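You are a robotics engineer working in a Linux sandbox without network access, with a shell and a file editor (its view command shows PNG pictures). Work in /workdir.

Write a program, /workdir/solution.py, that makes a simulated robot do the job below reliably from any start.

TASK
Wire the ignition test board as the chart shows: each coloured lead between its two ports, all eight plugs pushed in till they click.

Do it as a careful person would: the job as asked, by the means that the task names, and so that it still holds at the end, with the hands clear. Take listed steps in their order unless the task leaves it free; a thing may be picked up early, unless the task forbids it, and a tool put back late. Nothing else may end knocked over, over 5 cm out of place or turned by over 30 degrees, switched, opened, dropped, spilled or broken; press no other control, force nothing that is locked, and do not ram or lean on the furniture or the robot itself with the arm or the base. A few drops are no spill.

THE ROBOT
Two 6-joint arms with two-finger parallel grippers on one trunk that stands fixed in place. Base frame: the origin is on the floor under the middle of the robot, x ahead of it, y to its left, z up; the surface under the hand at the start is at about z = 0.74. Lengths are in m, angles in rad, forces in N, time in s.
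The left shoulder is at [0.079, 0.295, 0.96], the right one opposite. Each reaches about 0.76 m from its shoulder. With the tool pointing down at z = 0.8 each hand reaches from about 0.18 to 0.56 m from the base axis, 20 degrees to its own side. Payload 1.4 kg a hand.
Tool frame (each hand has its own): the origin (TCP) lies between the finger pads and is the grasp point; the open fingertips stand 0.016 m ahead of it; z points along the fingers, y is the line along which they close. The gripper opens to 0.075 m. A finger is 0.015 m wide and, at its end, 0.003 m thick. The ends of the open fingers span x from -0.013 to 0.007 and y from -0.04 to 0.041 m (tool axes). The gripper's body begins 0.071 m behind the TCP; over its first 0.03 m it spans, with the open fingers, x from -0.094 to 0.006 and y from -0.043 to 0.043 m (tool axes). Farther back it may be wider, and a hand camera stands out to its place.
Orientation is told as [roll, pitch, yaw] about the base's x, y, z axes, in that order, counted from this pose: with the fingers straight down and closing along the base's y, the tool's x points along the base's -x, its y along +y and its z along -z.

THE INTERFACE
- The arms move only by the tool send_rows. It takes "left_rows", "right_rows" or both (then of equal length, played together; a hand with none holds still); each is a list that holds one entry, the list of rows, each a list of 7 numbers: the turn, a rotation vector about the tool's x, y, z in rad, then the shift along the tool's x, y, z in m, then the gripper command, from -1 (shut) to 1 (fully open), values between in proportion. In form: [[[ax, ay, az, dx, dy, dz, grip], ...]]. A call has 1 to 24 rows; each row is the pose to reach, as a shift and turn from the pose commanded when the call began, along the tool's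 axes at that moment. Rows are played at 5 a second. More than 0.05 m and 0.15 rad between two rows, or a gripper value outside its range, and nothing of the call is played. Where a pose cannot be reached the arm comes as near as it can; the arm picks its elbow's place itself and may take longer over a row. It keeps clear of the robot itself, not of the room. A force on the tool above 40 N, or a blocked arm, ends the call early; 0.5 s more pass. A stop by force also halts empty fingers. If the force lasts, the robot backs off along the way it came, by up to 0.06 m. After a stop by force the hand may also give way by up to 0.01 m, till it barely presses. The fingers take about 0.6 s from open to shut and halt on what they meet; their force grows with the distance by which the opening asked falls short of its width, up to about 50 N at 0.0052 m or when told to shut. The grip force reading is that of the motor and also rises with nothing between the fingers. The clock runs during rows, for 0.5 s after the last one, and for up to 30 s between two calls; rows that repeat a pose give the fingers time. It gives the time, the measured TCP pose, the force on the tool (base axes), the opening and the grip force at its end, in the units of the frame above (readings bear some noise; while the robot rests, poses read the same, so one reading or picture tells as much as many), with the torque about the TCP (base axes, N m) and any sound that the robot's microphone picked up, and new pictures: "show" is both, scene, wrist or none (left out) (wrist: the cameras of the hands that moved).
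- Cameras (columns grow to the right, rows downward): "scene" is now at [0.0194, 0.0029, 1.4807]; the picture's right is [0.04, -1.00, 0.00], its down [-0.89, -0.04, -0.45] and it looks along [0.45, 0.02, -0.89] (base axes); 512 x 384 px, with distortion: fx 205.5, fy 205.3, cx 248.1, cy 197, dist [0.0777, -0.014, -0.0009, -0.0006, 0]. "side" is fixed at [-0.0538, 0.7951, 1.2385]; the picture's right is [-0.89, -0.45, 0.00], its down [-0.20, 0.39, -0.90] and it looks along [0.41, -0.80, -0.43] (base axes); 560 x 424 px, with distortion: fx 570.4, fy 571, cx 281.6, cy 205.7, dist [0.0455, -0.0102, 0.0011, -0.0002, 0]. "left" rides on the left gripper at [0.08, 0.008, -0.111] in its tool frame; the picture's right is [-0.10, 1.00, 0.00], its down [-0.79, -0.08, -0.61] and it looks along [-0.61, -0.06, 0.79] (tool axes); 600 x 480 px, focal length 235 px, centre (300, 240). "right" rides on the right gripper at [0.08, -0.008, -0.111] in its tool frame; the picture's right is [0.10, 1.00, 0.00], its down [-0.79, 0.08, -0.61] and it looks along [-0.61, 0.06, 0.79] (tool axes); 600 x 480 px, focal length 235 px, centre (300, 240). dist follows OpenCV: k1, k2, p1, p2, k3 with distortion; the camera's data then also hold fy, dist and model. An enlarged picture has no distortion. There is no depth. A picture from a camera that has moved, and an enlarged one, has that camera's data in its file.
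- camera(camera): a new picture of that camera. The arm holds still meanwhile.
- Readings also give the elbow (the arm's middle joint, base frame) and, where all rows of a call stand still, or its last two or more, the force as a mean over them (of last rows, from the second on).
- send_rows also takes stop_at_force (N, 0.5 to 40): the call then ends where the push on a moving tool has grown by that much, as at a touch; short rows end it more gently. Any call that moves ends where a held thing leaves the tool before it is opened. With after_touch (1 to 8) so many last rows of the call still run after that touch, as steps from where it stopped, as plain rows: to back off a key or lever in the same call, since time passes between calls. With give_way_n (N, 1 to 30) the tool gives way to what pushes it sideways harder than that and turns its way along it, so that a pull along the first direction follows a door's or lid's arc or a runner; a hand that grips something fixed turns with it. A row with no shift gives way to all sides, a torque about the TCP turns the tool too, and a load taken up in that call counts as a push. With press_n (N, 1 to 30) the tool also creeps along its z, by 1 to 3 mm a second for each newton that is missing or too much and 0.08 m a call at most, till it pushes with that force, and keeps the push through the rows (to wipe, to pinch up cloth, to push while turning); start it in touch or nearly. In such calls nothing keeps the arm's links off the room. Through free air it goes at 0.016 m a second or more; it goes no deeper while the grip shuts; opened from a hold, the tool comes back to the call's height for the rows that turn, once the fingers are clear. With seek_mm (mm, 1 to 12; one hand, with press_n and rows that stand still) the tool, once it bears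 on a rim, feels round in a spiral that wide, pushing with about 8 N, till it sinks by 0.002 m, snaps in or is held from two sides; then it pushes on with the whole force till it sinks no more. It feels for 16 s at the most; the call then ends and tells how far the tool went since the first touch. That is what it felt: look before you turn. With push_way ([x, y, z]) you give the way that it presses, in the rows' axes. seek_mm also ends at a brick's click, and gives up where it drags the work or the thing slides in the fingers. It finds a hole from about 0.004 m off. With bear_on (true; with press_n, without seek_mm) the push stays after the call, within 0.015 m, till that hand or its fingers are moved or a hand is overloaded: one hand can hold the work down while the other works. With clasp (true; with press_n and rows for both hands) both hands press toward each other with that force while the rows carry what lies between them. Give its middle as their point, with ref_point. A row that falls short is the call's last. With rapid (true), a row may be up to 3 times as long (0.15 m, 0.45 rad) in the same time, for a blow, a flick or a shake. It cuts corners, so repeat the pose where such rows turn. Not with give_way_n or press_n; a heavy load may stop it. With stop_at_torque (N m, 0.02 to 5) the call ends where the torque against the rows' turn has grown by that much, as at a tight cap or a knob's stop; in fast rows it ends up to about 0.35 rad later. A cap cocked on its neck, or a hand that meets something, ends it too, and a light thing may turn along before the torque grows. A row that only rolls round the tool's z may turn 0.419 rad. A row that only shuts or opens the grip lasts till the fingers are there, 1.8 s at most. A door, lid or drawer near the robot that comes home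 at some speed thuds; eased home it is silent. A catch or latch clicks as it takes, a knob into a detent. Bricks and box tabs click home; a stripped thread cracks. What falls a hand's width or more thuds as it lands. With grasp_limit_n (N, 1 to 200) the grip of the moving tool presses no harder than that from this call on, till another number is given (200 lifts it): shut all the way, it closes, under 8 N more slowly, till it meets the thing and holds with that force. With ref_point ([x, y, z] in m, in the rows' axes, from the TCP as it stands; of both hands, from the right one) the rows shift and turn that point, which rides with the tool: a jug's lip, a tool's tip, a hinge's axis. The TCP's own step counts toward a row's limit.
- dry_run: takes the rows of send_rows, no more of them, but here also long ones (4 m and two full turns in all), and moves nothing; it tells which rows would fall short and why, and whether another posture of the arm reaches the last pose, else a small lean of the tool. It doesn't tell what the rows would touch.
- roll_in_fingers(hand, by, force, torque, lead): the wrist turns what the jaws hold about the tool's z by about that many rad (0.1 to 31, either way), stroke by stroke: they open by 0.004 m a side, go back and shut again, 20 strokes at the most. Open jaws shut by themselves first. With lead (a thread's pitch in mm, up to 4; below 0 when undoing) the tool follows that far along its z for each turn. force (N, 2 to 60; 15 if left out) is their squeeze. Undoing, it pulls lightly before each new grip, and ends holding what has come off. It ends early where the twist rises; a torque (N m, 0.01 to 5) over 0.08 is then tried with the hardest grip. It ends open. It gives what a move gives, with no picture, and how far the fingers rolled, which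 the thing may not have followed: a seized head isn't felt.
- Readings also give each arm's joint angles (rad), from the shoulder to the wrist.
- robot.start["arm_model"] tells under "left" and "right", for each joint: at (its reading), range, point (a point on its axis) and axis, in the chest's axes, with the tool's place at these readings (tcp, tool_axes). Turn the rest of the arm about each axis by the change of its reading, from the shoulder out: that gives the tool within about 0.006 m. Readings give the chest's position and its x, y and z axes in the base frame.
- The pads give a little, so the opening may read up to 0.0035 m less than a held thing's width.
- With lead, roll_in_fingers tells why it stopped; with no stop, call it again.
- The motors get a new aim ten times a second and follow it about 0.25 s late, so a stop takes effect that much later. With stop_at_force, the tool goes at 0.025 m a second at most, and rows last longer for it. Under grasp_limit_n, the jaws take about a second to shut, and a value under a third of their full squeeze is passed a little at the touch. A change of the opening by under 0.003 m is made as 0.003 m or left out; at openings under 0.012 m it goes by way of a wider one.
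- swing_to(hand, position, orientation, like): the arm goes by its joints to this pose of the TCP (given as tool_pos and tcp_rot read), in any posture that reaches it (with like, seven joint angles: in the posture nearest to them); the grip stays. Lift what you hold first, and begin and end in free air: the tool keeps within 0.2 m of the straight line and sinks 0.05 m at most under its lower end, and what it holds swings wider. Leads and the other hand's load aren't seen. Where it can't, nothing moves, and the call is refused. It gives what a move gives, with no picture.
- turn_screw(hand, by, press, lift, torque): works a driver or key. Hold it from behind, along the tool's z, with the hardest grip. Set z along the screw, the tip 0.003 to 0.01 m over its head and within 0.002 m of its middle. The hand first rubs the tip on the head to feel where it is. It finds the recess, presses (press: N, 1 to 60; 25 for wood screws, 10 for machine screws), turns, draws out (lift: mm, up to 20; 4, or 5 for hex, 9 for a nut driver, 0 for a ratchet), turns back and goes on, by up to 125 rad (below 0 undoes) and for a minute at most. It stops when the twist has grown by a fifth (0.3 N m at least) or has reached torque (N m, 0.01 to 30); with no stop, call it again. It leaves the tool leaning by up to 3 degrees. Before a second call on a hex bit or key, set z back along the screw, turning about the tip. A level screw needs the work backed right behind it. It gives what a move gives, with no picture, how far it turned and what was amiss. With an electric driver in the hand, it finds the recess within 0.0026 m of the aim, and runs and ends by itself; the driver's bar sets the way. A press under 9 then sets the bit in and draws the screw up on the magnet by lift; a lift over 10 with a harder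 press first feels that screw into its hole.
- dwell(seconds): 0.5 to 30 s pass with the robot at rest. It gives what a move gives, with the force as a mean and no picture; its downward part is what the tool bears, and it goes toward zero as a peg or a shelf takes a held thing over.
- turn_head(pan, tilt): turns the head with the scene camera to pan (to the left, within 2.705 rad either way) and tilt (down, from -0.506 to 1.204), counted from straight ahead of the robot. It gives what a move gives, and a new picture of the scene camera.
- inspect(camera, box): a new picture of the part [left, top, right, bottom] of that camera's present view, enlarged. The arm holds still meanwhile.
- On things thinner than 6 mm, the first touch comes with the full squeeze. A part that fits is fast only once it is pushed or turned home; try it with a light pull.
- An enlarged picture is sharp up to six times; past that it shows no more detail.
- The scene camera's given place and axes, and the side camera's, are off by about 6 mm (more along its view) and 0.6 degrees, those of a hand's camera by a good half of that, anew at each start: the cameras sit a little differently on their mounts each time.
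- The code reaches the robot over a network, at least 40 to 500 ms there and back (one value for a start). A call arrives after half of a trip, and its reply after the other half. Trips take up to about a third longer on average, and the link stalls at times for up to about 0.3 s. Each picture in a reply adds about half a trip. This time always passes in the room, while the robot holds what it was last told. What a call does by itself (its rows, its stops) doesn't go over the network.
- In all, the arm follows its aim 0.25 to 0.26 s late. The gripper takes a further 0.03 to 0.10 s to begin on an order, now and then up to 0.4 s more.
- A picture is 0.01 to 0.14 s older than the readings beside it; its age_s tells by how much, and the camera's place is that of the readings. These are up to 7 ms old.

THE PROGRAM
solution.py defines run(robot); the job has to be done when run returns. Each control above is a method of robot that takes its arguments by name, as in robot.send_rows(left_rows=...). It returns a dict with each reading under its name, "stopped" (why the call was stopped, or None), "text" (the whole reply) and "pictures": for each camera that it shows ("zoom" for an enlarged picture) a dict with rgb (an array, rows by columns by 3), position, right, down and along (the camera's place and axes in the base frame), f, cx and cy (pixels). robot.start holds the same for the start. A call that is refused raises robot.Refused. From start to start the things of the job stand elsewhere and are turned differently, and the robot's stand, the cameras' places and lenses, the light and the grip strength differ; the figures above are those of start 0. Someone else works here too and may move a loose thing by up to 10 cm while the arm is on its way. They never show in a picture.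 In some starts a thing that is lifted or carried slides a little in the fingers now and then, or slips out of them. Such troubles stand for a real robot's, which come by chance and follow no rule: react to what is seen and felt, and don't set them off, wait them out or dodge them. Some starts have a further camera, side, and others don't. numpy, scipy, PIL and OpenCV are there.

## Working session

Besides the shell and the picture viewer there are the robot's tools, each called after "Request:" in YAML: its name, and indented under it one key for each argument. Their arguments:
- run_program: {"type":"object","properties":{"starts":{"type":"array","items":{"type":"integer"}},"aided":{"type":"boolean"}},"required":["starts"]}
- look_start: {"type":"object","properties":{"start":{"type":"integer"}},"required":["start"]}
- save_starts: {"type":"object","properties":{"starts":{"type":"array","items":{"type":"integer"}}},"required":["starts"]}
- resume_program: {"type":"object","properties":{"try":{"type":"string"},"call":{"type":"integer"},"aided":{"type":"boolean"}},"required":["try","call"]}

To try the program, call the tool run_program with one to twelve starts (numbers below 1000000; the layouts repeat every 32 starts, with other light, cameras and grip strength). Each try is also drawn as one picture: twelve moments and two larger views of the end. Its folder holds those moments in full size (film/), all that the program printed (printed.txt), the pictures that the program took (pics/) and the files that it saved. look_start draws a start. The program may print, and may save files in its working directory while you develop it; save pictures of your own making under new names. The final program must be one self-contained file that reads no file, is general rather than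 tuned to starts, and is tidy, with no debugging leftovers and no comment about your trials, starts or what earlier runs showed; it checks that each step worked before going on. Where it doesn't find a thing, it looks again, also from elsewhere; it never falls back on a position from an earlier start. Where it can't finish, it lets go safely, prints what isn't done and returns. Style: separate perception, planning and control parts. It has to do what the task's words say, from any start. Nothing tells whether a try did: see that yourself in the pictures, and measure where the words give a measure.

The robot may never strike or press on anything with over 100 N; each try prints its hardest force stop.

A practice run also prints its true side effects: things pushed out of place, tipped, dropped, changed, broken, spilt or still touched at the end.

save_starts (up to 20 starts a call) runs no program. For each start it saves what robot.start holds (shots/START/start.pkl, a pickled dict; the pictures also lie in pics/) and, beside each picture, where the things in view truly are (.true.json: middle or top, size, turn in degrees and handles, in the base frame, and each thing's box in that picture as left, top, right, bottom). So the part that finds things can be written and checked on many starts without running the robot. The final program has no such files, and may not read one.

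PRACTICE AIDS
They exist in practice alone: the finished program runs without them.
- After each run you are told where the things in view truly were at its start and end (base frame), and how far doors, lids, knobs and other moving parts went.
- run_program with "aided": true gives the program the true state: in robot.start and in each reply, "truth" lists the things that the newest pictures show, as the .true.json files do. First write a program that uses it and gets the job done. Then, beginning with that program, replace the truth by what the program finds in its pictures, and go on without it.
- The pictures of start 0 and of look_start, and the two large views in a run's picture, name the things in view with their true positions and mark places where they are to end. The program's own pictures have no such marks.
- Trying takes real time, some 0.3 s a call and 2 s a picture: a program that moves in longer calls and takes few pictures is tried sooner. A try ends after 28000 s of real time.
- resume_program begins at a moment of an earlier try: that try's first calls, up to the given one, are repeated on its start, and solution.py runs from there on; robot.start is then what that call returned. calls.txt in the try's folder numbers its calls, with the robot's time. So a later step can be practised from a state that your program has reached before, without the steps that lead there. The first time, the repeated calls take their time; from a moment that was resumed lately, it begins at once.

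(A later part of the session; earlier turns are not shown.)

```bash
cd /workdir; cat src/d_plan.py
```

```text
# ======================================================================================
# Planning
# ======================================================================================

class Chain:
    """The kinematics of one arm, from the robot's own model of it.

    offset is how far the wrist was last seen from where that model puts it.
    """

    def __init__(self, model, chest):
        self.joints = [k for k, axis in enumerate(model["axis"]) if np.any(axis)]
        self.home, self.limits, points, axes = (
            np.array(model[key], float)[self.joints] for key in ("at", "range", "point", "axis"))
        self.points, self.axes = apply(chest, points), unit(axes) @ chest[:3, :3].T
        self.tool = chest @ pose(Rotation.from_matrix(np.transpose(model["tool_axes"])).as_matrix(), model["tcp"])
        self.offset = np.zeros(3)

    def forward(self, angles):
        """The tool's pose, and each joint's point and axis."""
        motion, points, axes = np.eye(4), [], []
        for point, axis, angle in zip(self.points, self.axes, angles - self.home):
            points.append(apply(motion, point))
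            axes.append(motion[:3, :3] @ axis)
            motion = motion @ twist(np.r_[axis * angle, 0, 0, 0], point)
        return motion @ self.tool, np.array(points), np.array(axes)

    def tool_at(self, angles):
        return self.forward(angles)[0]

    def within(self, angles):
        return np.clip(angles, self.limits[:, 0] + 0.025, self.limits[:, 1] - 0.025)

    def jacobian(self, angles, tool_point):
        """How a point that rides with the tool moves with each joint."""
        tool, points, axes = self.forward(angles)
        return np.cross(axes, apply(tool, tool_point) - points).T

    def solve(self, goal, angles, margin=0.0, rigour=0.2):
        """The joint angles nearest to these that reach the goal, and what is left over.

        rigour is the length in m that a miss of one radian counts as.
        """
        low, high = self.limits[:, 0] + margin, self.limits[:, 1] - margin
        angles = np.clip(angles, low, high)
        for _ in range(25):
            tool, points, axes = self.forward(angles)
            grip = apply(tool, GRIP_POINT)
            miss = np.r_[apply(goal, GRIP_POINT) - grip, rigour * turn_vector(goal[:3, :3] @ tool[:3, :3].T)]
            slopes = np.r_[np.cross(axes, grip - points).T, rigour * axes.T]
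            for _ in range(2):
                step = np.linalg.solve(slopes.T @ slopes + 2e-3 * rigour ** 2 * np.eye(len(angles)), slopes.T @ miss)
                slopes[:, ((angles <= low) & (step < 0)) | ((angles >= high) & (step > 0))] = 0
            angles = np.clip(angles + step * min(1, 0.5 / max(np.abs(step).max(), 1e-9)), low, high)
            if np.abs(step).max() < 2e-5:
                break
        return angles, np.linalg.norm(miss)

    def nearest(self, goal, angles):
        """Joint angles for the goal; where a joint's stop is in the way, the turn gives."""
        angles, miss = self.solve(goal, angles, 0.045)
        return angles if miss < 1e-4 else self.solve(goal, angles, 0.045, 0.03)[0]

    def ease(self, goal):
        """How far the joints stay from their stops, the elbow from straight and the hand from the
        robot's own platform in this true pose; below zero if it is out of reach."""
        angles, miss = self.solve(shifted(goal, -self.offset), self.home)
        if miss > 1e-3:
            return -miss
        shoulder, elbow, wrist = self.forward(angles)[1][1:4]
        bend = np.arccos(np.clip(unit(elbow - shoulder) @ unit(wrist - elbow), -1, 1))
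        x, _, z = apply(goal, np.r_[HAND_BULK, FINGER_EDGES]).T
        room = np.maximum(x - PLATFORM_FRONT, z - PLATFORM_TOP).min()
        return min(*(angles - self.limits[:, 0]), *(self.limits[:, 1] - angles), max(bend - 0.42, 0), 8 * room)

    def path(self, first, last, stride):
        """Joint angles from first to last in steps that make a row each.

        The hand turns as the joints would, and the grip goes straight if it smoothly can.
        """
        start, end = (apply(self.tool_at(angles), GRIP_POINT) for angles in (first, last))
        for straight in (True, False):
            count = max(1, int(np.linalg.norm(end - start) / stride))
            for _ in range(6):
                steps = list(np.linspace(first, last, count + 1))
                for k in range(1, count * straight):
                    rotation = self.tool_at(steps[k])[:3, :3]
                    grip = start + k / count * (end - start)
                    steps[k] = self.nearest(pose(rotation, grip - rotation @ GRIP_POINT), steps[k])
                poses = [self.tool_at(angles) for angles in steps]
                worst = max(np.abs(np.diff(steps, axis=0)).max() / (8 * stride),
                            *(row_share(a, b, stride) for a, b in zip(poses, poses[1:])))
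                if worst <= 1:
                    return steps[1:]
                count = min(max(count + 1, int(count * worst * 1.05)), 96)
        raise Setback("there is no smooth way for the arm")


def row_share(first, second, stride):
    """The step between two poses as a share of what one row may take."""
    step = inverse(first) @ second
    return max(np.linalg.norm(step[:3, 3]) / stride, np.linalg.norm(turn_vector(step[:3, :3])) / 0.14)


def strain(ease):
    """The cost of working this near to the end of an arm's range."""
    return np.inf if ease < 0.05 else 4 * ramp(-ease, -0.3, 0) ** 2


def pose_for(held, plug, side):
    """The tool's pose in which the held plug is this one, with the camera to that side of it."""
    side = unit(side - plug.axis * (side @ plug.axis))
    rotation = (np.c_[plug.axis, side, np.cross(plug.axis, side)]
                @ np.array([held.axis, held.camera_side, np.cross(held.axis, held.camera_side)]))
    return pose(rotation, plug.face - rotation @ held.face)


def flattened(plug, dip):
    """The plug let down about its tip to this dip, if it dips more."""
    if -plug.axis[2] <= np.sin(dip):
        return plug
    axis = pointing(np.arctan2(plug.axis[1], plug.axis[0]), dip)
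    return Plug(plug.tip - PIN_LENGTH * axis, axis)


def upright(tip):
    return Plug(tip + PIN_LENGTH * UP, -UP)


FINGER_EDGES = np.array([HEEL + share * (np.array([-0.094, 0, -0.046]) - HEEL) + [0, side * (0.012 + 0.031 * share), 0]
                         for share in np.linspace(0, 1, 7) for side in (-1, 1)]
                        + [TOE + [0, side * 0.012, 0] for side in (-1, 1)])
HAND_BULK = np.array(
    [(x, y, z) for x, z in ((-0.094, -0.075), (-0.094, -0.1), (0.006, -0.055), (-0.08, -0.15), (-0.08, -0.2),
                            (-0.01, -0.2)) for y in (-0.043, 0, 0.043)]
    + [(x, y, z) for x in (0.06, 0.1) for y in (-0.03, 0.03) for z in (-0.09, -0.135)])


def headroom(board, tool):
    """The least height of the hand's bulk, and of its fingers' edges, over what is under them."""
    bulk, edges = apply(tool, HAND_BULK), apply(tool, FINGER_EDGES)
    x, y, _ = board.local(bulk).T
    cluttered = (np.abs(y) > PLATE_SIDE + 0.04) | (x > 0.03)
    floor = np.where(cluttered, TABLE_Z + 0.08, board.ground(bulk, 0.007))
    for port in board.seated:
        floor[np.hypot(x, y - PORT_Y[port]) < 0.03] = board.top + 0.036
    return (bulk[:, 2] - floor).min(), (edges[:, 2] - board.ground(edges, 0.003)).min()


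Grasp = namedtuple("Grasp", "cost held side")
LEAN_COSTS = {33: 0, 40: 0.3, 29: 0.3, 47: 0.7, 25: 0.9, 15: 8, 5: 8.2, -8: 8.5, -20: 9}
STANDING_LEAN_COSTS = {47: 0, 40: 0.2, 33: 0.5, 25: 1.5}
ROLLS = (0, 6, -6, 12, -12, 20, -20, 30, -30, 45, -45, 65, -65, 90, -90, 130, -130)


def plan_grasp(chain, board, plug):
    """The best way to take a plug, or None.  A small lean serves only to lay it elsewhere."""
    sunk = board.ground(plug.middle) + resting_height(np.arcsin(-plug.axis[2])) - plug.middle[2]
    plug = Plug(plug.face + (sunk if -0.003 < sunk < 0.01 else 0) * UP, plug.axis)
    standing = plug.axis[2] < -0.95
    above = -board.frame[:3, 0] if standing else UP
    above = unit(above - plug.axis * (above @ plug.axis))
    leans = STANDING_LEAN_COSTS if standing else LEAN_COSTS
    best = Grasp(np.inf, None, None)
    for cost, lean, roll in sorted((leans[lean] + 0.012 * abs(roll), lean, roll) for lean in leans for roll in ROLLS):
        if cost >= best.cost:
            break
        held, side = hold_at(np.radians(lean)), turn(plug.axis * np.radians(roll)) @ above
        tool = pose_for(held, plug, side)
        bulk, edges = headroom(board, tool)
        cost += 3 * ramp(-bulk, -0.015, -0.002) + 600 * max(-0.0005 - edges, 0)
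        if bulk > 0.002 and edges > -0.003 and cost < best.cost:
            cost += strain(min(chain.ease(tool), chain.ease(shifted(tool, 0.025 * side)) + 0.05))
            if cost < best.cost:
                best = Grasp(cost, held, side)
    return best if best.held else None


def plan_stands(chain, board, port, held=USUAL_HOLD):
    """The ways to hold a plug over a port, the best first."""
    options = []
    for yaw in np.radians([0, 12, -12, 24, -24, 36, -36]):
        side = turn(yaw * UP) @ -board.frame[:3, 0]
        ease = min(chain.ease(pose_for(held, upright(board.ports[port] + height * UP), side))
                   for height in (-0.045, 0.03))
        askew = np.arccos(side[:2] @ unit((chain.points[0] - board.ports[port])[:2]))
        options.append(Grasp(0.6 * abs(yaw) + askew ** 2 + strain(ease - 0.05), held, side))
    return sorted((option for option in options if option.cost < np.inf), key=lambda option: option.cost)


Move = namedtuple("Move", "cost hand colour plug grasp port")


class Planner:
    """Chooses which plug goes where by which hand."""

    def __init__(self, chains, board):
        self.chains, self.board, self.failures, self.lengths, self._stands = chains, board, [], {}, {}

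    def stands(self, hand, port):
        key = (hand, port, *np.round(self.chains[hand].offset, 2))
        if key not in self._stands:
            self._stands[key] = plan_stands(self.chains[hand], self.board, port)
        return self._stands[key]

    def usual_dip(self, colour, ports):
        """A lead that rises from a port holds its loose plug up at the back, a short one more."""
        if len(ports) == 2:
            return 0.0
        return 0.3 if self.lengths.get(colour, SHORTEST_LEAD) < SHORTEST_LEAD + 0.04 else 0.08

    def ways(self, colour, plug, ports):
        """The ways to bring a plug to one of these ports; those with no port only move it."""
        begun = [port for port in ports if port == self.board.port_holding(plug)]
        for hand, chain in self.chains.items():
            grasp = plan_grasp(chain, self.board, plug)
            if grasp is None:
                continue
            cost = grasp.cost + 2.5 * sum(
                (move.hand, move.colour) == (hand, colour) and np.linalg.norm(move.plug.middle - plug.middle) < 0.05
                for move in self.failures)
            yield Move(cost + 12, hand, colour, plug, grasp, None)
            for port in begun or ports:
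                for stand in self.stands(hand, port)[:1]:
                    yield Move(cost + stand.cost - 10 * len(begun), hand, colour, plug, grasp, port)

    def lead_moves(self, colour, sightings, ports):
        """The ways to go on with a lead.

        One that is begun is finished first.  Else it should lie on top, have its ports near
        together and be taken so that its other end is left trailing well away from the port.
        """
        if len(ports) == 1:
            rank = -30
        else:
            covered = len(sightings) < 2 or sightings[0].strand != sightings[1].strand
            rank = 6 * covered + 20 * abs(PORT_Y[ports[0]] - PORT_Y[ports[1]])
            if len(sightings) == 2:
                self.lengths.setdefault(colour, np.linalg.norm(sightings[0].plug.middle - sightings[1].plug.middle))
        for sighting in sightings:
            others = [other.plug.middle for other in sightings if other is not sighting]
            for move in self.ways(colour, sighting.plug, ports):
                cost = move.cost + rank + 5 * sighting.crowding
                if move.port and others:
                    length = np.linalg.norm(others[0] - move.plug.middle)
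                    cost += 30 * max(length - 0.08 - np.linalg.norm((others[0] - self.board.ports[move.port])[:2]), 0)
                yield move._replace(cost=cost)

    def approach(self, move, held, side, anchor):
        """The pose before its port through which a held plug is brought.

        A lead's loose end trails after it, so it is drawn along in front of the board and
        a little past the port: that leaves the loose end well clear of the board.
        """
        board, hole = self.board, self.board.ports[move.port]
        ahead = board.frame[:3, :3]
        spots = [(0.08, 0), (0.05, 0)]
        if anchor is not None:
            way = np.sign((hole - anchor) @ ahead[:, 1])
            spots = [(before, way * past) for before in (0.125, 0.105, 0.08) for past in (0.07, 0.04)
                     if abs(PORT_Y[move.port] + way * past) < PLATE_SIDE] + spots
        for before, past in spots:
            for swivel in (0, 0.4, -0.4, 0.8, -0.8):
                tool = pose_for(held, upright(hole + ahead @ [-before, past, 0.045]), turn(swivel * UP) @ side)
                if self.chains[move.hand].ease(tool) > 0.12 and headroom(board, tool)[0] > 0.002:
                    return tool
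        return pose_for(held, upright(hole + 0.06 * UP), side)

    def resting_place(self, move, held, anchor, ports):
        """The tool's pose that lays the held plug where it is easy to take again.

        The lead is laid out at full stretch from the anchor, its other end, since a slack
        cable swings the plug round.  Even so it may swing a little.
        """
        board, chain, options = self.board, self.chains[move.hand], []
        span = self.lengths.get(move.colour, SHORTEST_LEAD) - 0.07 * (len(ports) == 1)
        dip = self.usual_dip(move.colour, ports)
        for heading in np.radians(np.arange(0, 360, 6)):
            for shrink in (1.0, 0.85, 0.7):
                middle = np.r_[anchor[:2] + shrink * span * pointing(heading, 0)[:2], TABLE_Z + resting_height(dip)]
                x, y, _ = board.local(middle)
                if not (-0.19 < x < -0.09 and abs(y) < 0.25):
                    continue
                plugs = [Plug(middle + axis * BODY_LENGTH / 2, axis)
                         for axis in pointing(heading + np.array([0, -0.3, 0.3]), np.full(3, dip))]
                tool = pose_for(move.grasp.held, plugs[0], UP)
                lowest = apply(tool, [held.tip, held.grip - BODY_RADIUS * held.camera_side])[:, 2].min() - TABLE_Z
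                tool = shifted(tool, (0.007 - min(lowest, *headroom(board, tool))) * UP)
                cost = strain(chain.ease(tool)) + 200 * max(tool[2, 3] - middle[2] - 0.03, 0)
                cost += 5 * np.linalg.norm(middle - move.plug.middle) + 25 * (1 - shrink)
                if cost < min((option[0] for option in options), default=np.inf):
                    again = [min((way.cost for way in self.ways(move.colour, plug, ports)), default=30) for plug in plugs]
                    options.append((cost + np.mean(again), tool))
        if not options:
            return shifted(pose_for(move.grasp.held, move.plug, move.grasp.side), 0.012 * UP)
        return min(options, key=lambda option: option[0])[1]
```

```bash
cd /workdir; cat src/e_arm.py
```

```text
# ======================================================================================
# Control
# ======================================================================================

class Stiction:
    """Learns how far each joint sags and stops short of its command, and makes up for it."""

    def __init__(self, count):
        self.state = np.tile([0.0, 0.004], (count, 1))
        self.doubt = np.tile(np.diag([0.004, 0.003]) ** 2, (count, 1, 1))

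    @property
    def sag(self):
        return self.state[:, 0]

    def command(self, goal, ways):
        return goal - self.sag + ways * self.state[:, 1]

    def forget(self):
        """After a change of posture the sag is another."""
        self.doubt += np.diag([0.003, 0.001]) ** 2

    def learn(self, motions, lags):
        for k, (moved, lag) in enumerate(zip(motions, lags)):
            self.doubt[k] += np.diag([0.0006, 0.0003]) ** 2
            way = np.sign(moved)
            if abs(moved) < 0.0004:
                way = np.sign(self.sag[k] - lag)
                if abs(self.sag[k] - lag) < self.state[k, 1] - 0.001:
                    continue
                lag -= way * 0.001
            slope = np.array([1.0, -way])
            gain = self.doubt[k] @ slope / (slope @ self.doubt[k] @ slope + 0.0012 ** 2)
            self.state[k] += gain * (lag - slope @ self.state[k])
            self.doubt[k] -= np.outer(gain, slope @ self.doubt[k])
        self.state[:, 1] = np.clip(self.state[:, 1], 0.001, 0.03)


class Arm:
    """One arm with its hand and camera.

    angles are the joints by the motors and command is what they were last told.  error
    takes the tool's pose by the motors to the true one, as far as the camera has shown.
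    astray tells that the robot did not follow a command, so that it is only roughly known.
    """

    def __init__(self, robot, hand):
        start = robot.start
        self.robot, self.hand = robot, hand
        self.chain = Chain(start["arm_model"][hand], pose(np.transpose(start["chest axes"]), start["chest position"]))
        self.stiction = Stiction(len(self.chain.joints))
        self.angles = self.command = self.came_from = self.chain.home
        self.camera = View(start["pictures"][hand]).moved(inverse(self.chain.tool))
        self.mount, self.mount_error = self.camera.pose, np.eye(4)
        self.error, self.errors = np.eye(4), []
        self.opening = self.width = start[hand + "_grip_width"]
        self.heard, self.astray = [], False

    @property
    def tool(self):
        return self.error @ self.chain.tool_at(self.angles)

    def _call(self, control, **arguments):
        try:
            reply = getattr(self.robot, control)(**arguments)
        except self.robot.Refused as refusal:
            raise Setback(str(refusal)) from refusal
        self.heard += [line for line in reply["text"].splitlines() if line.startswith("heard")]
        if control in ("send_rows", "swing_to"):
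            self.width = reply[self.hand + "_grip_width"]
            self.angles = np.array(reply[self.hand + "_joint angles"])[self.chain.joints]
        return reply

    # ---- Seeing ----------------------------------------------------------------------

    def _view(self, picture):
        """The picture in the tool frame; its camera's place also tells the joints exactly."""
        view = View(picture)
        read = view.pose @ inverse(self.mount)
        self.angles = self.chain.solve(read, self.angles)[0]
        return view.moved(self.mount_error @ inverse(read))

    def look(self):
        """A new picture, in the tool frame."""
        self.camera = self._view(self._call("camera", camera=self.hand)["pictures"][self.hand])
        return self.camera

    def zoom(self, tool_points):
        """An enlarged picture of these points; both are in the tool frame."""
        return self._view(self._call("inspect", camera=self.hand, box=self.camera.box(tool_points))["pictures"]["zoom"])

    def zoom_on(self, points):
        """An enlarged picture of these points; both are in the base frame."""
        view = self.zoom(apply(inverse(self.tool), points))
        return view.moved(self.tool)

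    def learn_mount(self):
        """See where the open fingers truly stand before the camera; tell whether that worked."""
        tips, along = toes(self.width + 0.024), 0.012 * USUAL_HOLD.axis
        shift = measure_fingers(self.zoom(np.r_[tips + along, tips - along]), self.width)
        if shift is not None:
            self.mount_error = shifted(self.mount_error, -shift)
            self.camera = self.camera.moved(pose(np.eye(3), -shift))
        return shift is not None

    def locate(self, board, rough):
        """Look at the board to learn where the hand truly is; tell whether that worked."""
        view = self.look()
        view = view.moved(self.tool)
        correction = register(view, board, rough)
        if correction is None:
            correction = register(view, board, not rough)
        if correction is not None:
            self.error = correction @ self.error
            self.errors.append((self.angles, self.error))
            wrist = self.chain.forward(self.angles)[1][3]
            self.chain.offset = apply(self.error, wrist) - wrist
        return correction is not None

    # ---- Moving ----------------------------------------------------------------------

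    def _rows(self, steps):
        """These joint angles as the arguments of a call."""
        grip = float(np.clip(2 * self.opening / FULL_OPENING - 1, -1, 1))
        start = inverse(self.chain.tool_at(self.command))
        poses = [start @ self.chain.tool_at(angles) for angles in steps]
        return {self.hand + "_rows": [[[*map(float, turn_vector(p[:3, :3])), *map(float, p[:3, 3]), grip] for p in poses]]}

    def _play(self, steps):
        """Command these joint angles in turn, and tell whether the arm went through them all."""
        for first in range(0, len(steps), MOST_ROWS):
            reply = self._call("send_rows", **self._rows(steps[first:first + MOST_ROWS]))
            fell_short = "out of reach" in reply["text"]
            self.astray = (self.astray or fell_short) and not reply["stopped"]
            if reply["stopped"] or fell_short:
                self.command = self.angles
                return False
            self.command = steps[first:first + MOST_ROWS][-1]
        return True

    def _go(self, steps):
        if not self._play(steps):
            raise Setback("the %s arm was stopped on its way" % self.hand)

    def _angles_for(self, goal, near):
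        return self.chain.nearest(inverse(self.error) @ goal, near)

    def travel(self, waypoints, stride=0.04):
        """Go through these true poses, with the error met in the likest posture so far."""
        end = self._angles_for(waypoints[-1], self.chain.home)
        if self.errors:
            self.error = min(reversed(self.errors), key=lambda e: np.linalg.norm(e[0] - end))[1]
        steps = [self.command]
        for waypoint in waypoints:
            steps += self.chain.path(steps[-1], self._angles_for(waypoint, self.chain.home), stride)
        steps[-1:] = self.chain.path(steps[-2], steps[-1], stride / 2) + steps[-1:]
        self.stiction.forget()
        if self._play(steps[1:]):
            return
        if not self.astray or len(waypoints) == 1:
            raise Setback("the %s arm was stopped on its way" % self.hand)
        self.travel(waypoints[-1:], stride)

    def swing(self, goal):
        """Go to this pose in free air by the robot's own way, which sets the command afresh."""
        angles = self.chain.nearest(goal, self.chain.home)
        tool, like = self.chain.tool_at(angles), np.zeros(7)
        like[self.chain.joints] = angles
        orientation = Rotation.from_matrix(tool[:3, :3] * [-1, 1, -1]).as_euler("xyz")
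        reply = self._call("swing_to", hand=self.hand, position=tool[:3, 3].tolist(),
                           orientation=orientation.tolist(), like=like.tolist())
        self.command, self.astray = self.angles if reply["stopped"] else angles, False

    def withdraw(self, shifts, stride=0.025):
        """Shift the hand from where it is by each of these in turn, without turning it."""
        start, steps = self.tool, [self.command]
        for shift in np.cumsum(shifts, 0):
            steps += self.chain.path(steps[-1], self._angles_for(shifted(start, shift), steps[-1]), stride)
        self._go(steps[1:])

    def _arm_motion(self, shift, tool_point):
        """The change of the joints that shifts a point of the tool with the wrist at rest."""
        slopes = self.error[:3, :3] @ self.chain.jacobian(self.angles, tool_point)[:, :3]
        return np.r_[np.linalg.solve(slopes, shift), 0, 0, 0]

    def _nudge(self, goal, tool_point, run_up):
        """The joints stick, so they are brought to the goal with a run-up, always from one side."""
        swing = self._arm_motion(run_up, tool_point)
        swing *= np.abs(swing) > 0.008
        self.came_from = np.where(swing, goal + swing, self.angles)
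        wanted = goal - self.came_from
        command = np.where(np.abs(wanted) > 0.0004, self.stiction.command(goal, np.sign(wanted)), self.command)
        command = self.chain.within(command)
        steps = self.chain.path(self.command, self.chain.within(command + swing), 0.016)
        self._go(steps + steps[-1:] + self.chain.path(steps[-1], command, 0.01) if swing.any() else steps)

    def nudge_to(self, goal, run_up):
        """A short, exact move to a true pose."""
        self._nudge(self._angles_for(goal, self.angles), GRIP_POINT, run_up)

    def nudge_by(self, shift, tool_point, run_up):
        """Shift a point of the tool a little, with the wrist's joints left at rest."""
        self._nudge(self.angles + self._arm_motion(shift, tool_point), tool_point, run_up)

    def learn(self):
        """Take note of how a nudge in free air came out, once a picture has shown it."""
        self.stiction.learn(self.angles - self.came_from, self.angles - self.command)

    def _bent(self, rest, force, tool_point):
        """The command that bends the soft joints from this true pose till the point bears with this force."""
        angles = self._angles_for(rest, self.chain.home)
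        torques = force @ self.error[:3, :3] @ self.chain.jacobian(angles, tool_point)
        return self.chain.within(angles - self.stiction.sag + torques / JOINT_STIFFNESS)

    def _ramp(self, first, last):
        count = int(row_share(self.chain.tool_at(first), self.chain.tool_at(last), 0.025)) + 1
        return list(np.linspace(first, last, count + 1)[1:])

    def could_press(self, rest, force, tool_point):
        """Whether the robot would follow the command for this push, which lies far beyond the work."""
        steps = np.linspace(self.command, self._bent(rest, force, tool_point), 7)[1:]
        return "fall short" not in self._call("dry_run", **self._rows(steps))["text"]

    def press(self, rest, force, tool_point, rows):
        """Bear with this force for up to so many rows, and let up again within the same call."""
        bent, slack = self._bent(rest, force, tool_point), self._bent(rest, np.zeros(3), tool_point)
        there, back = self._ramp(self.command, bent), self._ramp(bent, slack) + [slack]
        self._play(there + [bent] * min(rows, MOST_ROWS - len(there) - len(back)) + back)

    def grip(self, opening):
        self.opening = opening
        self._play([self.command])
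```

```bash
cd /workdir; cat src/f_job.py
```

```text
NO_RUN_UP = np.zeros(3)
RUN_UP = 0.013
LIGHT_PUSH, FIRM_PUSHES = 8, (18, 24, 28)
MOST_SETBACKS = 24


def plug_surroundings(plug, margin):
    corners = np.array([[x, y, z] for x in (-1, 1) for y in (-1, 1) for z in (-1, 1)]) * margin
    return np.r_[plug.tip + corners, plug.at(-0.036) + corners]


def park(arm, swivel=0.5):
    """Hold the hand up and aside, where it hides nothing from the head, looking this far outward."""
    outward = np.sign(arm.chain.points[0, 1])
    goal = pose_for(USUAL_HOLD, upright(np.array([0.36, 0.47 * outward, 1.0])), -pointing(swivel * outward, 0))
    rise = max(0.97 - arm.tool[2, 3], 0)
    try:
        arm.travel([shifted(arm.tool, rise * UP), goal] if rise > 0.01 else [goal], 0.048)
    except Setback:
        if arm.tool[2, 3] < 0.88:
            arm.withdraw([0.1 * UP])
        arm.astray = True
    if arm.astray:
        arm.swing(goal)


class Transfer:
    """One hand takes one plug and seats it, or lays it down in a better place.

    held is the plug in the tool frame; side is where the camera stands once it is upright.
    """

    def __init__(self, arm, planner, move, ports, anchor):
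        self.arm, self.planner, self.board = arm, planner, planner.board
        self.move, self.ports, self.anchor = move, ports, anchor
        self.hole = self.board.ports.get(move.port)
        self.held = self.side = None
        self.pressed_dip, self.pushed_by, self.opening = np.pi / 2, 0.0, NARROW_OPENING
        arm.heard.clear()

    @property
    def clicked(self):
        return any("snap" in sound or "click" in sound for sound in self.arm.heard)

    @property
    def plug(self):
        return self.held.moved(self.arm.tool)

    @property
    def depth(self):
        """How deep the held plug's pin is in its hole; zero if it is elsewhere."""
        offset = self.plug.tip - self.hole
        return max(-offset[2], 0.0) if np.linalg.norm(offset[:2]) < 0.005 else 0.0

    # ---- Taking the plug -------------------------------------------------------------

    def expected(self, plug):
        """How this plug will lie once the hand bears on the arch of its cable."""
        plug = flattened(plug, self.pressed_dip)
        return Plug(plug.at(self.pushed_by), plug.axis)

    def replan(self, plug):
        grasp = plan_grasp(self.arm.chain, self.board, self.expected(plug))
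        if grasp is None:
            raise Setback("the %s plug lies out of reach" % self.move.colour)
        self.move = self.move._replace(plug=plug, grasp=grasp)

    def over_plug(self, standoff):
        """The tool's pose for the planned grasp, drawn back by this much."""
        _, held, side = self.move.grasp
        return shifted(pose_for(held, self.expected(self.move.plug), side), standoff * side)

    def turn_needed(self):
        return np.linalg.norm(turn_vector(self.over_plug(0)[:3, :3] @ self.arm.tool[:3, :3].T))

    def sight(self):
        """Find the plug with the hand's camera, near where it was last seen."""
        arm, board, colour, last = self.arm, self.board, self.move.colour, self.move.plug
        flat, seen = len(self.ports) == 2, []
        if not board.port_holding(last):
            offsets = np.arange(-0.14, 0.14, PLAN_STEP)
            plan = grid(offsets, offsets) + np.r_[last.middle[:2], board.ground(last.middle) + 0.007]
            seen = [s for s in find_plugs([arm.camera.moved(arm.tool)], board, colour, plan, *((0, 0.12) if flat else (0.3, 0.4)))
                    if s.plug.axis @ last.axis > 0.3 and board.port_holding(s.plug) not in board.seated]
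        if seen:
            rough, _, _, crowded = min(seen, key=lambda s: np.linalg.norm(s.plug.middle - last.middle))
            view = arm.zoom_on(plug_surroundings(rough, 0.008))
            return measure_plug(view, colour, rough, (0.002, 0.012), 0.15 if flat else 0.4) or rough, crowded
        plug = measure_plug(arm.zoom_on(plug_surroundings(last, 0.018)), colour, last, (0.007, 0.012), 0.5)
        if plug is None:
            raise Setback("the %s plug was not under the hand" % colour)
        return plug, 1.0

    def hover(self):
        """Bring the camera over the plug and turn the hand to suit it, following it if it has been moved."""
        arm = self.arm
        arm.opening = 0.06
        for _ in range(5):
            last, goal = self.move.plug, shifted(self.over_plug(0.04), 0.015 * UP)
            near = np.linalg.norm(goal[:3, 3] - arm.tool[:3, 3]) < 0.12
            arm.travel([shifted(goal, (0.02 if near else 0.09) * UP), goal])
            arm.locate(self.board, True)
            plug, crowded = self.sight()
            self.replan(plug)
            if np.linalg.norm(plug.middle - last.middle) < 0.03 and self.turn_needed() < 0.3:
                level = abs(self.over_plug(0)[2, 1]) < 0.13
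                self.opening = ROOMY_OPENING if level and crowded < 0.2 else NARROW_OPENING
                return
        raise Setback("the %s plug does not stay put" % self.move.colour)

    def step_in(self, standoff):
        """Move the open fingers to this distance over the plug, and look at it again.

        The hand turns only while it is well off the table.
        """
        arm, (_, held, side), plug = self.arm, self.move.grasp, self.move.plug
        goal, aloft = self.over_plug(standoff), standoff > 0.02
        arm.opening = 0.04 if aloft else self.opening
        if aloft and self.turn_needed() > 0.045:
            arm.nudge_to(goal, RUN_UP * side)
        else:
            arm.nudge_by(apply(goal, held.grip) - apply(arm.tool, held.grip), held.grip,
                         RUN_UP * side if standoff > 0 else NO_RUN_UP)
        view = arm.zoom_on(plug_surroundings(plug, 0.006))
        if standoff > 0:
            arm.learn()
        plug = (measure_plug(view, self.move.colour, plug, (0.0015, 0.002), 0.15)
                or measure_plug(view, self.move.colour, plug, (0.006, 0.008), 0.4))
        if plug is None:
            raise Setback("lost sight of the %s plug" % self.move.colour)
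        self.move = self.move._replace(plug=plug)

    def miss(self, plug):
        """How far this plug is from its place between the fingers: ahead, aside and below."""
        held = self.move.grasp.held
        return np.array([held.axis, [0, 1, 0], -held.camera_side]) @ (apply(inverse(self.arm.tool), plug.grip) - held.grip)

    def close_in(self, particular):
        """Lower the open fingers round the plug, looking after each step; tell whether they can take it."""
        room = self.opening / 2 - BODY_RADIUS
        for standoff, tolerances in ((0.024, (0.006, 0.006, 0.008)), (0.009, (0.003, 0.45 * room, 0.005))):
            for _ in range(3):
                self.step_in(standoff)
                if (np.abs(self.miss(self.expected(self.move.plug)) - [0, 0, standoff]) < tolerances).all():
                    break
        pushes = []
        for most_gap in (0.0015, 0.003, 0.0046):
            self.step_in(-0.002)
            ahead, aside, gap = self.miss(self.move.plug)
            pushes, self.pushed_by = pushes + [self.pushed_by + ahead], 0.0
            if abs(aside) > room + 0.001 or gap < most_gap and abs(ahead) < 0.0045:
                break
        lying = self.move.plug.moved(inverse(self.arm.tool))
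        least_lean = min(self.move.grasp.held.lean - 0.08, LEAST_LEAN + 0.04) - 0.2 * (not particular)
        if gap < most_gap and abs(aside) < room + 0.001 and abs(lying.axis[1]) < 0.45:
            if -0.0045 < ahead < (0.0045 if particular else 0.0065) and lying.lean > least_lean:
                return True
        if len(self.ports) == 1 and self.move.plug.axis[2] > -0.8:
            self.pressed_dip = np.arcsin(-self.move.plug.axis[2])
            self.pushed_by = np.clip(pushes[0], 0, 0.008)
        return False

    def pick(self):
        """Take the plug and lift it, unless it already stands in its port."""
        arm = self.arm
        for particular in (True, True, False):
            self.hover()
            if self.close_in(particular):
                break
            arm.withdraw([0.035 * self.move.grasp.side])
            self.replan(self.move.plug)
        else:
            raise Setback("could not get the fingers round the %s plug" % self.move.colour)
        lying = self.move.plug.moved(inverse(arm.tool))
        axis = unit(lying.axis * [1, 0, 1])
        arm.grip(0.0)
        self.check_grip()
        self.held = Plug(lying.grip * [1, 0, 1] + GRIP_BEHIND_FACE * axis, axis)
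        if self.move.port and self.board.port_holding(self.move.plug) == self.move.port:
            self.side = unit(self.move.grasp.side * [1, 1, 0])
            self.locate()
        else:
            arm.withdraw([0.05 * UP], 0.02)
        self.check_hold()

    def check_grip(self):
        if not 0.008 < self.arm.width < 0.0128:
            raise Setback("the %s hand does not hold a plug" % self.arm.hand)

    def check_hold(self):
        """Measure the plug in the hand anew; gives how far its tip has moved there."""
        self.check_grip()
        before = self.held
        held, share = measure_held(self.arm.zoom(plug_surroundings(before, 0.004)), before)
        if share < 0.3:
            raise Setback("the plug is not to be seen in the hand")
        self.held = held
        return np.linalg.norm(held.tip - before.tip)

    def fit_to_seat(self):
        held = self.held
        return LEAST_LEAN < held.lean < 1.05 and 0.004 < (held.face - TOE) @ held.axis < 0.019

    # ---- Seating it ------------------------------------------------------------------

    def locate(self, rough=False):
        for _ in range(3):
            if self.arm.locate(self.board, rough):
                return
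            self.arm.withdraw([0.012 * UP])
        raise Setback("the %s hand's camera does not recognise the board" % self.arm.hand)

    def carry(self):
        """Stand the plug upright and bring it over its port from the front, in a posture fit for pushing."""
        arm, held = self.arm, self.held
        stands = plan_stands(arm.chain, self.board, self.move.port, held)
        if not stands:
            raise Setback("port %s is out of reach" % self.move.port)
        sunk = upright(self.hole - DETENT_DEPTH * UP)
        self.side = next((stand.side for force in (24, 18) for stand in stands[:5]
                          if arm.could_press(pose_for(held, sunk, stand.side), -force * UP, held.face)), stands[0].side)
        trailing = self.anchor if len(self.ports) == 2 else None
        arm.travel([self.planner.approach(self.move, held, self.side, trailing),
                    pose_for(held, upright(self.hole + 0.03 * UP), self.side)], 0.03)
        self.check_grip()
        self.locate(True)
        self.check_hold()

    def line_up(self, target):
        """Bring the upright pin to just over the target."""
        arm = self.arm
        for attempt in range(10):
            if not self.fit_to_seat():
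                raise Setback("the plug sits badly in the hand")
            plug = self.plug
            miss, height = np.linalg.norm((plug.tip - target)[:2]), plug.tip[2] - target[2]
            tilt = np.linalg.norm(plug.axis[:2])
            if miss < 0.0009 + 0.00008 * attempt and height < 0.007 and tilt < 0.04:
                if self.check_hold() < 0.001:
                    return
                continue
            if tilt > (0.02 if height > 0.012 else 0.04):
                arm.nudge_to(pose_for(self.held, upright(target + 0.007 * UP), self.side), RUN_UP * UP)
            else:
                aim = target + (0.006 if height > 0.012 else 0.0035) * UP
                arm.nudge_by(aim - plug.tip, self.held.tip, RUN_UP * UP)
            self.check_grip()
            self.locate()
            if self.plug.tip[2] > target[2] + 0.0008:
                arm.learn()

    def push(self, force, depth, rows):
        """Push straight down on the plug, whose pin should come to this depth, and see where it got to.

        Where the robot's own body is in the way of the command, the push slants away from it.
        """
        arm = self.arm
        rest = shifted(arm.tool, (self.hole[2] - depth - self.plug.tip[2]) * UP)
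        pushes = [-force * share * (UP + slant * self.side) for share, slant in ((1, 0), (1, 0.12), (0.85, 0.15), (0.7, 0.15))]
        if force > LIGHT_PUSH:
            pushes[0] = next((push for push in pushes[:-1] if arm.could_press(rest, push, self.held.face)), pushes[-1])
        arm.press(rest, pushes[0], self.held.face, rows)
        self.check_grip()
        self.locate()
        if not self.clicked:
            self.check_hold()

    def enter(self):
        """Set the tip on the hole and push lightly; where it stays on the rim, try along the line of sight."""
        arm = self.arm
        for short in np.array([0.8, 2.2, -0.8, 0.8, 3.4, -2.2]) * MM:
            target = self.hole + short * self.side
            self.line_up(target)
            for run_up in (RUN_UP * UP, NO_RUN_UP):
                arm.nudge_by(target - 0.003 * UP - self.plug.tip, self.held.tip, run_up)
                self.locate()
                if self.plug.tip[2] < target[2]:
                    break
            if self.plug.tip[2] < target[2] + 0.001 and np.linalg.norm((self.plug.tip - target)[:2]) < 0.003:
                self.push(LIGHT_PUSH, 0.005, 3)
                if self.depth > 0.0028:
                    return
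            arm.nudge_by(target + 0.005 * UP - self.plug.tip, self.held.tip, RUN_UP * UP)
            self.locate()
            self.check_hold()
        raise Setback("the pin did not find its hole")

    def push_home(self):
        """Push harder each time till the plug clicks; tell whether it did."""
        for force in (*FIRM_PUSHES, None):
            if self.depth > PIN_LENGTH - (0.003 if self.clicked else 0.0005):
                return True
            if not force or self.depth < 0.0028 or (self.held.face - TOE) @ self.held.axis < 0.002:
                return False
            self.push(force, DETENT_DEPTH, 9 if force < 20 else 14)

    def pull_out(self):
        """Draw the pin straight up out of its hole, harder each time."""
        arm, rest = self.arm, shifted(self.arm.tool, 0.03 * UP)
        for force in (0, 6, 12, 18):
            arm.press(rest, force * UP, self.held.face, 3)
            if self.plug.tip[2] > self.board.top + 0.006:
                return arm.heard.clear()
        self.held = None
        raise Setback("the plug sticks in port %s" % self.move.port)

    def seat(self):
        """Bring the plug into its port.  One that goes in but does not click is left there, to be gripped anew."""
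        for attempt in range(2):
            brought = attempt > 0 or self.side is None
            if brought:
                self.carry()
                self.enter()
            if self.push_home():
                self.board.seated.add(self.move.port)
            if self.move.port in self.board.seated or brought and self.depth > 0.006:
                self.held = None
                self.arm.grip(NARROW_OPENING)
                self.arm.withdraw([-0.085 * self.arm.tool[:3, 2]])
                return
            self.pull_out()
        raise Setback("the plug did not click")

    # ---- Laying it down --------------------------------------------------------------

    def lay_down(self):
        arm, move = self.arm, self.move
        anchor = move.plug.middle - SHORTEST_LEAD * unit(move.plug.axis * [1, 1, 0]) if self.anchor is None else self.anchor
        goal = self.planner.resting_place(move, self.held, anchor, self.ports)
        if self.side is not None:
            self.pull_out()
            arm.travel([self.planner.approach(move, self.held, self.side, None)], 0.03)
        arm.travel([shifted(goal, 0.06 * UP), shifted(goal, 0.02 * UP)], 0.03)
        arm.locate(self.board, True)
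        arm.nudge_to(goal, NO_RUN_UP)
        self.held = None

    def clear_off(self):
        """Put down what the hand still holds, and park it."""
        arm = self.arm
        for _ in range(3):
            try:
                if self.held is not None and arm.width > 0.002:
                    self.lay_down()
                if arm.opening < NARROW_OPENING:
                    arm.grip(ROOMY_OPENING)
                    arm.withdraw([-0.04 * arm.tool[:3, 2]])
                return park(arm)
            except Setback as trouble:
                print("While clearing off:", trouble)

    def carry_out(self):
        try:
            self.pick()
            if self.move.port and self.fit_to_seat():
                self.seat()
        finally:
            self.clear_off()


class Job:
    """The wiring, from the first look to the last."""

    def __init__(self, robot):
        self.robot = robot
        self.arms = {hand: Arm(robot, hand) for hand in ("left", "right")}
        self.board = self.scene = self.planner = None
        self.wires = {}

    def open_ports(self, colour):
        return [port for port, wire in self.wires.items() if wire == colour and port not in self.board.seated]

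    def scene_zoom(self, frame, xs, ys, zs):
        corners = apply(frame, [[x, y, z] for x in xs for y in ys for z in zs])
        return View(self.robot.inspect(camera="scene", box=self.scene.box(corners))["pictures"]["zoom"])

    def find_board(self):
        for pan, tilt in ((0, 1.05), (0.25, 0.95), (-0.25, 0.95), (0, 0.8)):
            self.scene = View(self.robot.turn_head(pan=pan, tilt=tilt)["pictures"]["scene"])
            frame = spot_board(self.scene)
            if frame is None:
                continue
            try:
                self.wires = self.wires or read_chart(self.scene_zoom(frame, (0.2, 0.33), (-0.21, 0.21), (0.05, 0.2)))
                halves = [self.scene_zoom(frame, (-0.05, 0.05), ys, (0,)) for ys in ((-0.03, 0.27), (-0.27, 0.03))]
                return Board(halves, frame)
            except Setback as trouble:
                print("Looking again:", trouble)
        raise Setback("the board and its chart were not found")

    def prepare(self):
        for arm in self.arms.values():
            for swivel in (0.1, -0.25, 0.5, -0.5):
                park(arm, swivel)
                if arm.learn_mount():
                    break
        self.board = self.find_board()
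        self.planner = Planner({hand: arm.chain for hand, arm in self.arms.items()}, self.board)

    def head_views(self, xs):
        return [self.scene_zoom(self.board.frame, xs, ys, (-PORT_HEIGHT,)).moved(self.board.scene_error)
                for ys in ((-0.04, 0.33), (-0.33, 0.04))]

    def standing_plugs(self, views, colour):
        """The plugs that stand in an open port of their colour without having clicked."""
        plugs = []
        for port in self.open_ports(colour):
            faces = self.board.ports[port] + np.outer([0.0055, 0.011, 0.0], UP)
            plugs += [Plug(face, -UP) for face in faces if stands_in(clearest(views, face), colour, face)][:1]
        return plugs

    def loose_plugs(self, views, colour, xs):
        """The plugs of a colour that lie in this strip of the table."""
        board = self.board
        plan = board.point(grid(np.arange(*xs, PLAN_STEP), np.arange(-0.35, 0.35, PLAN_STEP), 0.007 - PORT_HEIGHT))
        taken = [board.ports[port] + 0.012 * UP for port in board.seated]
        taken += [plug.middle for plug in self.standing_plugs(views, colour)]
        sightings = find_plugs(views, board, colour, plan, self.planner.usual_dip(colour, self.open_ports(colour)), 0.1)
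        return [s for s in sightings if all(
            np.linalg.norm(np.cross(middle - s.plug.middle, unit(s.plug.middle - views[0].eye))) > 0.02 for middle in taken)]

    def check_seated(self, views):
        """Count a port as open again if no plug shows in it and one too many lies loose."""
        for port in sorted(self.board.seated):
            hole, colour = self.board.ports[port], self.wires[port]
            if (not stands_in(clearest(views, hole), colour, hole)
                    and len(self.loose_plugs(views, colour, (-0.27, 0.04))) > len(self.open_ports(colour))):
                print("Port %s has lost its plug." % port)
                self.board.seated.remove(port)

    def survey(self):
        """Check the seated plugs, and find the others of each unfinished lead."""
        views, behind, found = self.head_views((-0.25, 0.05)), None, {}
        self.check_seated(views)
        for colour in filter(self.open_ports, COLOURS):
            standing = [Sighting(plug, 1.0, None, 0.0) for plug in self.standing_plugs(views, colour)]
            lying = self.loose_plugs(views, colour, (-0.27, 0.04))
            if not lying and not standing:
                behind = behind or self.head_views((-0.06, 0.24))
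                lying = self.loose_plugs(behind, colour, (-0.04, 0.24))
            found[colour] = lying[:len(self.open_ports(colour))] + standing
        return found

    def choose(self, loose):
        moves = [move for colour, sightings in loose.items()
                 for move in self.planner.lead_moves(colour, sightings, self.open_ports(colour))]
        if not moves:
            raise Setback("no loose plug was seen within reach")
        return min(moves, key=lambda move: move.cost)

    def other_end(self, move, loose):
        """Where the other end of the moved lead is, if that is known."""
        ends = [self.board.ports[port] for port in self.board.seated if self.wires[port] == move.colour]
        ends += [s.plug.middle for s in loose[move.colour] if s.plug is not move.plug]
        return ends[0] if ends else None

    def wire(self):
        setbacks = 0
        while setbacks < MOST_SETBACKS:
            loose, move = self.survey(), None
            if not loose:
                return
            try:
                move = self.choose(loose)
                Transfer(self.arms[move.hand], self.planner, move, self.open_ports(move.colour),
                         self.other_end(move, loose)).carry_out()
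            except Setback as trouble:
                print("Setback:", trouble)
            if move is None or move.port not in self.board.seated:
                setbacks += 1
                self.planner.failures += [move] if move else []


def run(robot):
    job = Job(robot)
    try:
        job.prepare()
    except Setback as trouble:
        print("Nothing is wired:", trouble)
        return
    job.wire()
    undone = [port for colour in COLOURS for port in job.open_ports(colour)]
    if undone:
        print("Not done:", ", ".join("%s plug in port %s" % (job.wires[port], port) for port in undone))
    else:
        print("All eight plugs have clicked into their ports.")
```

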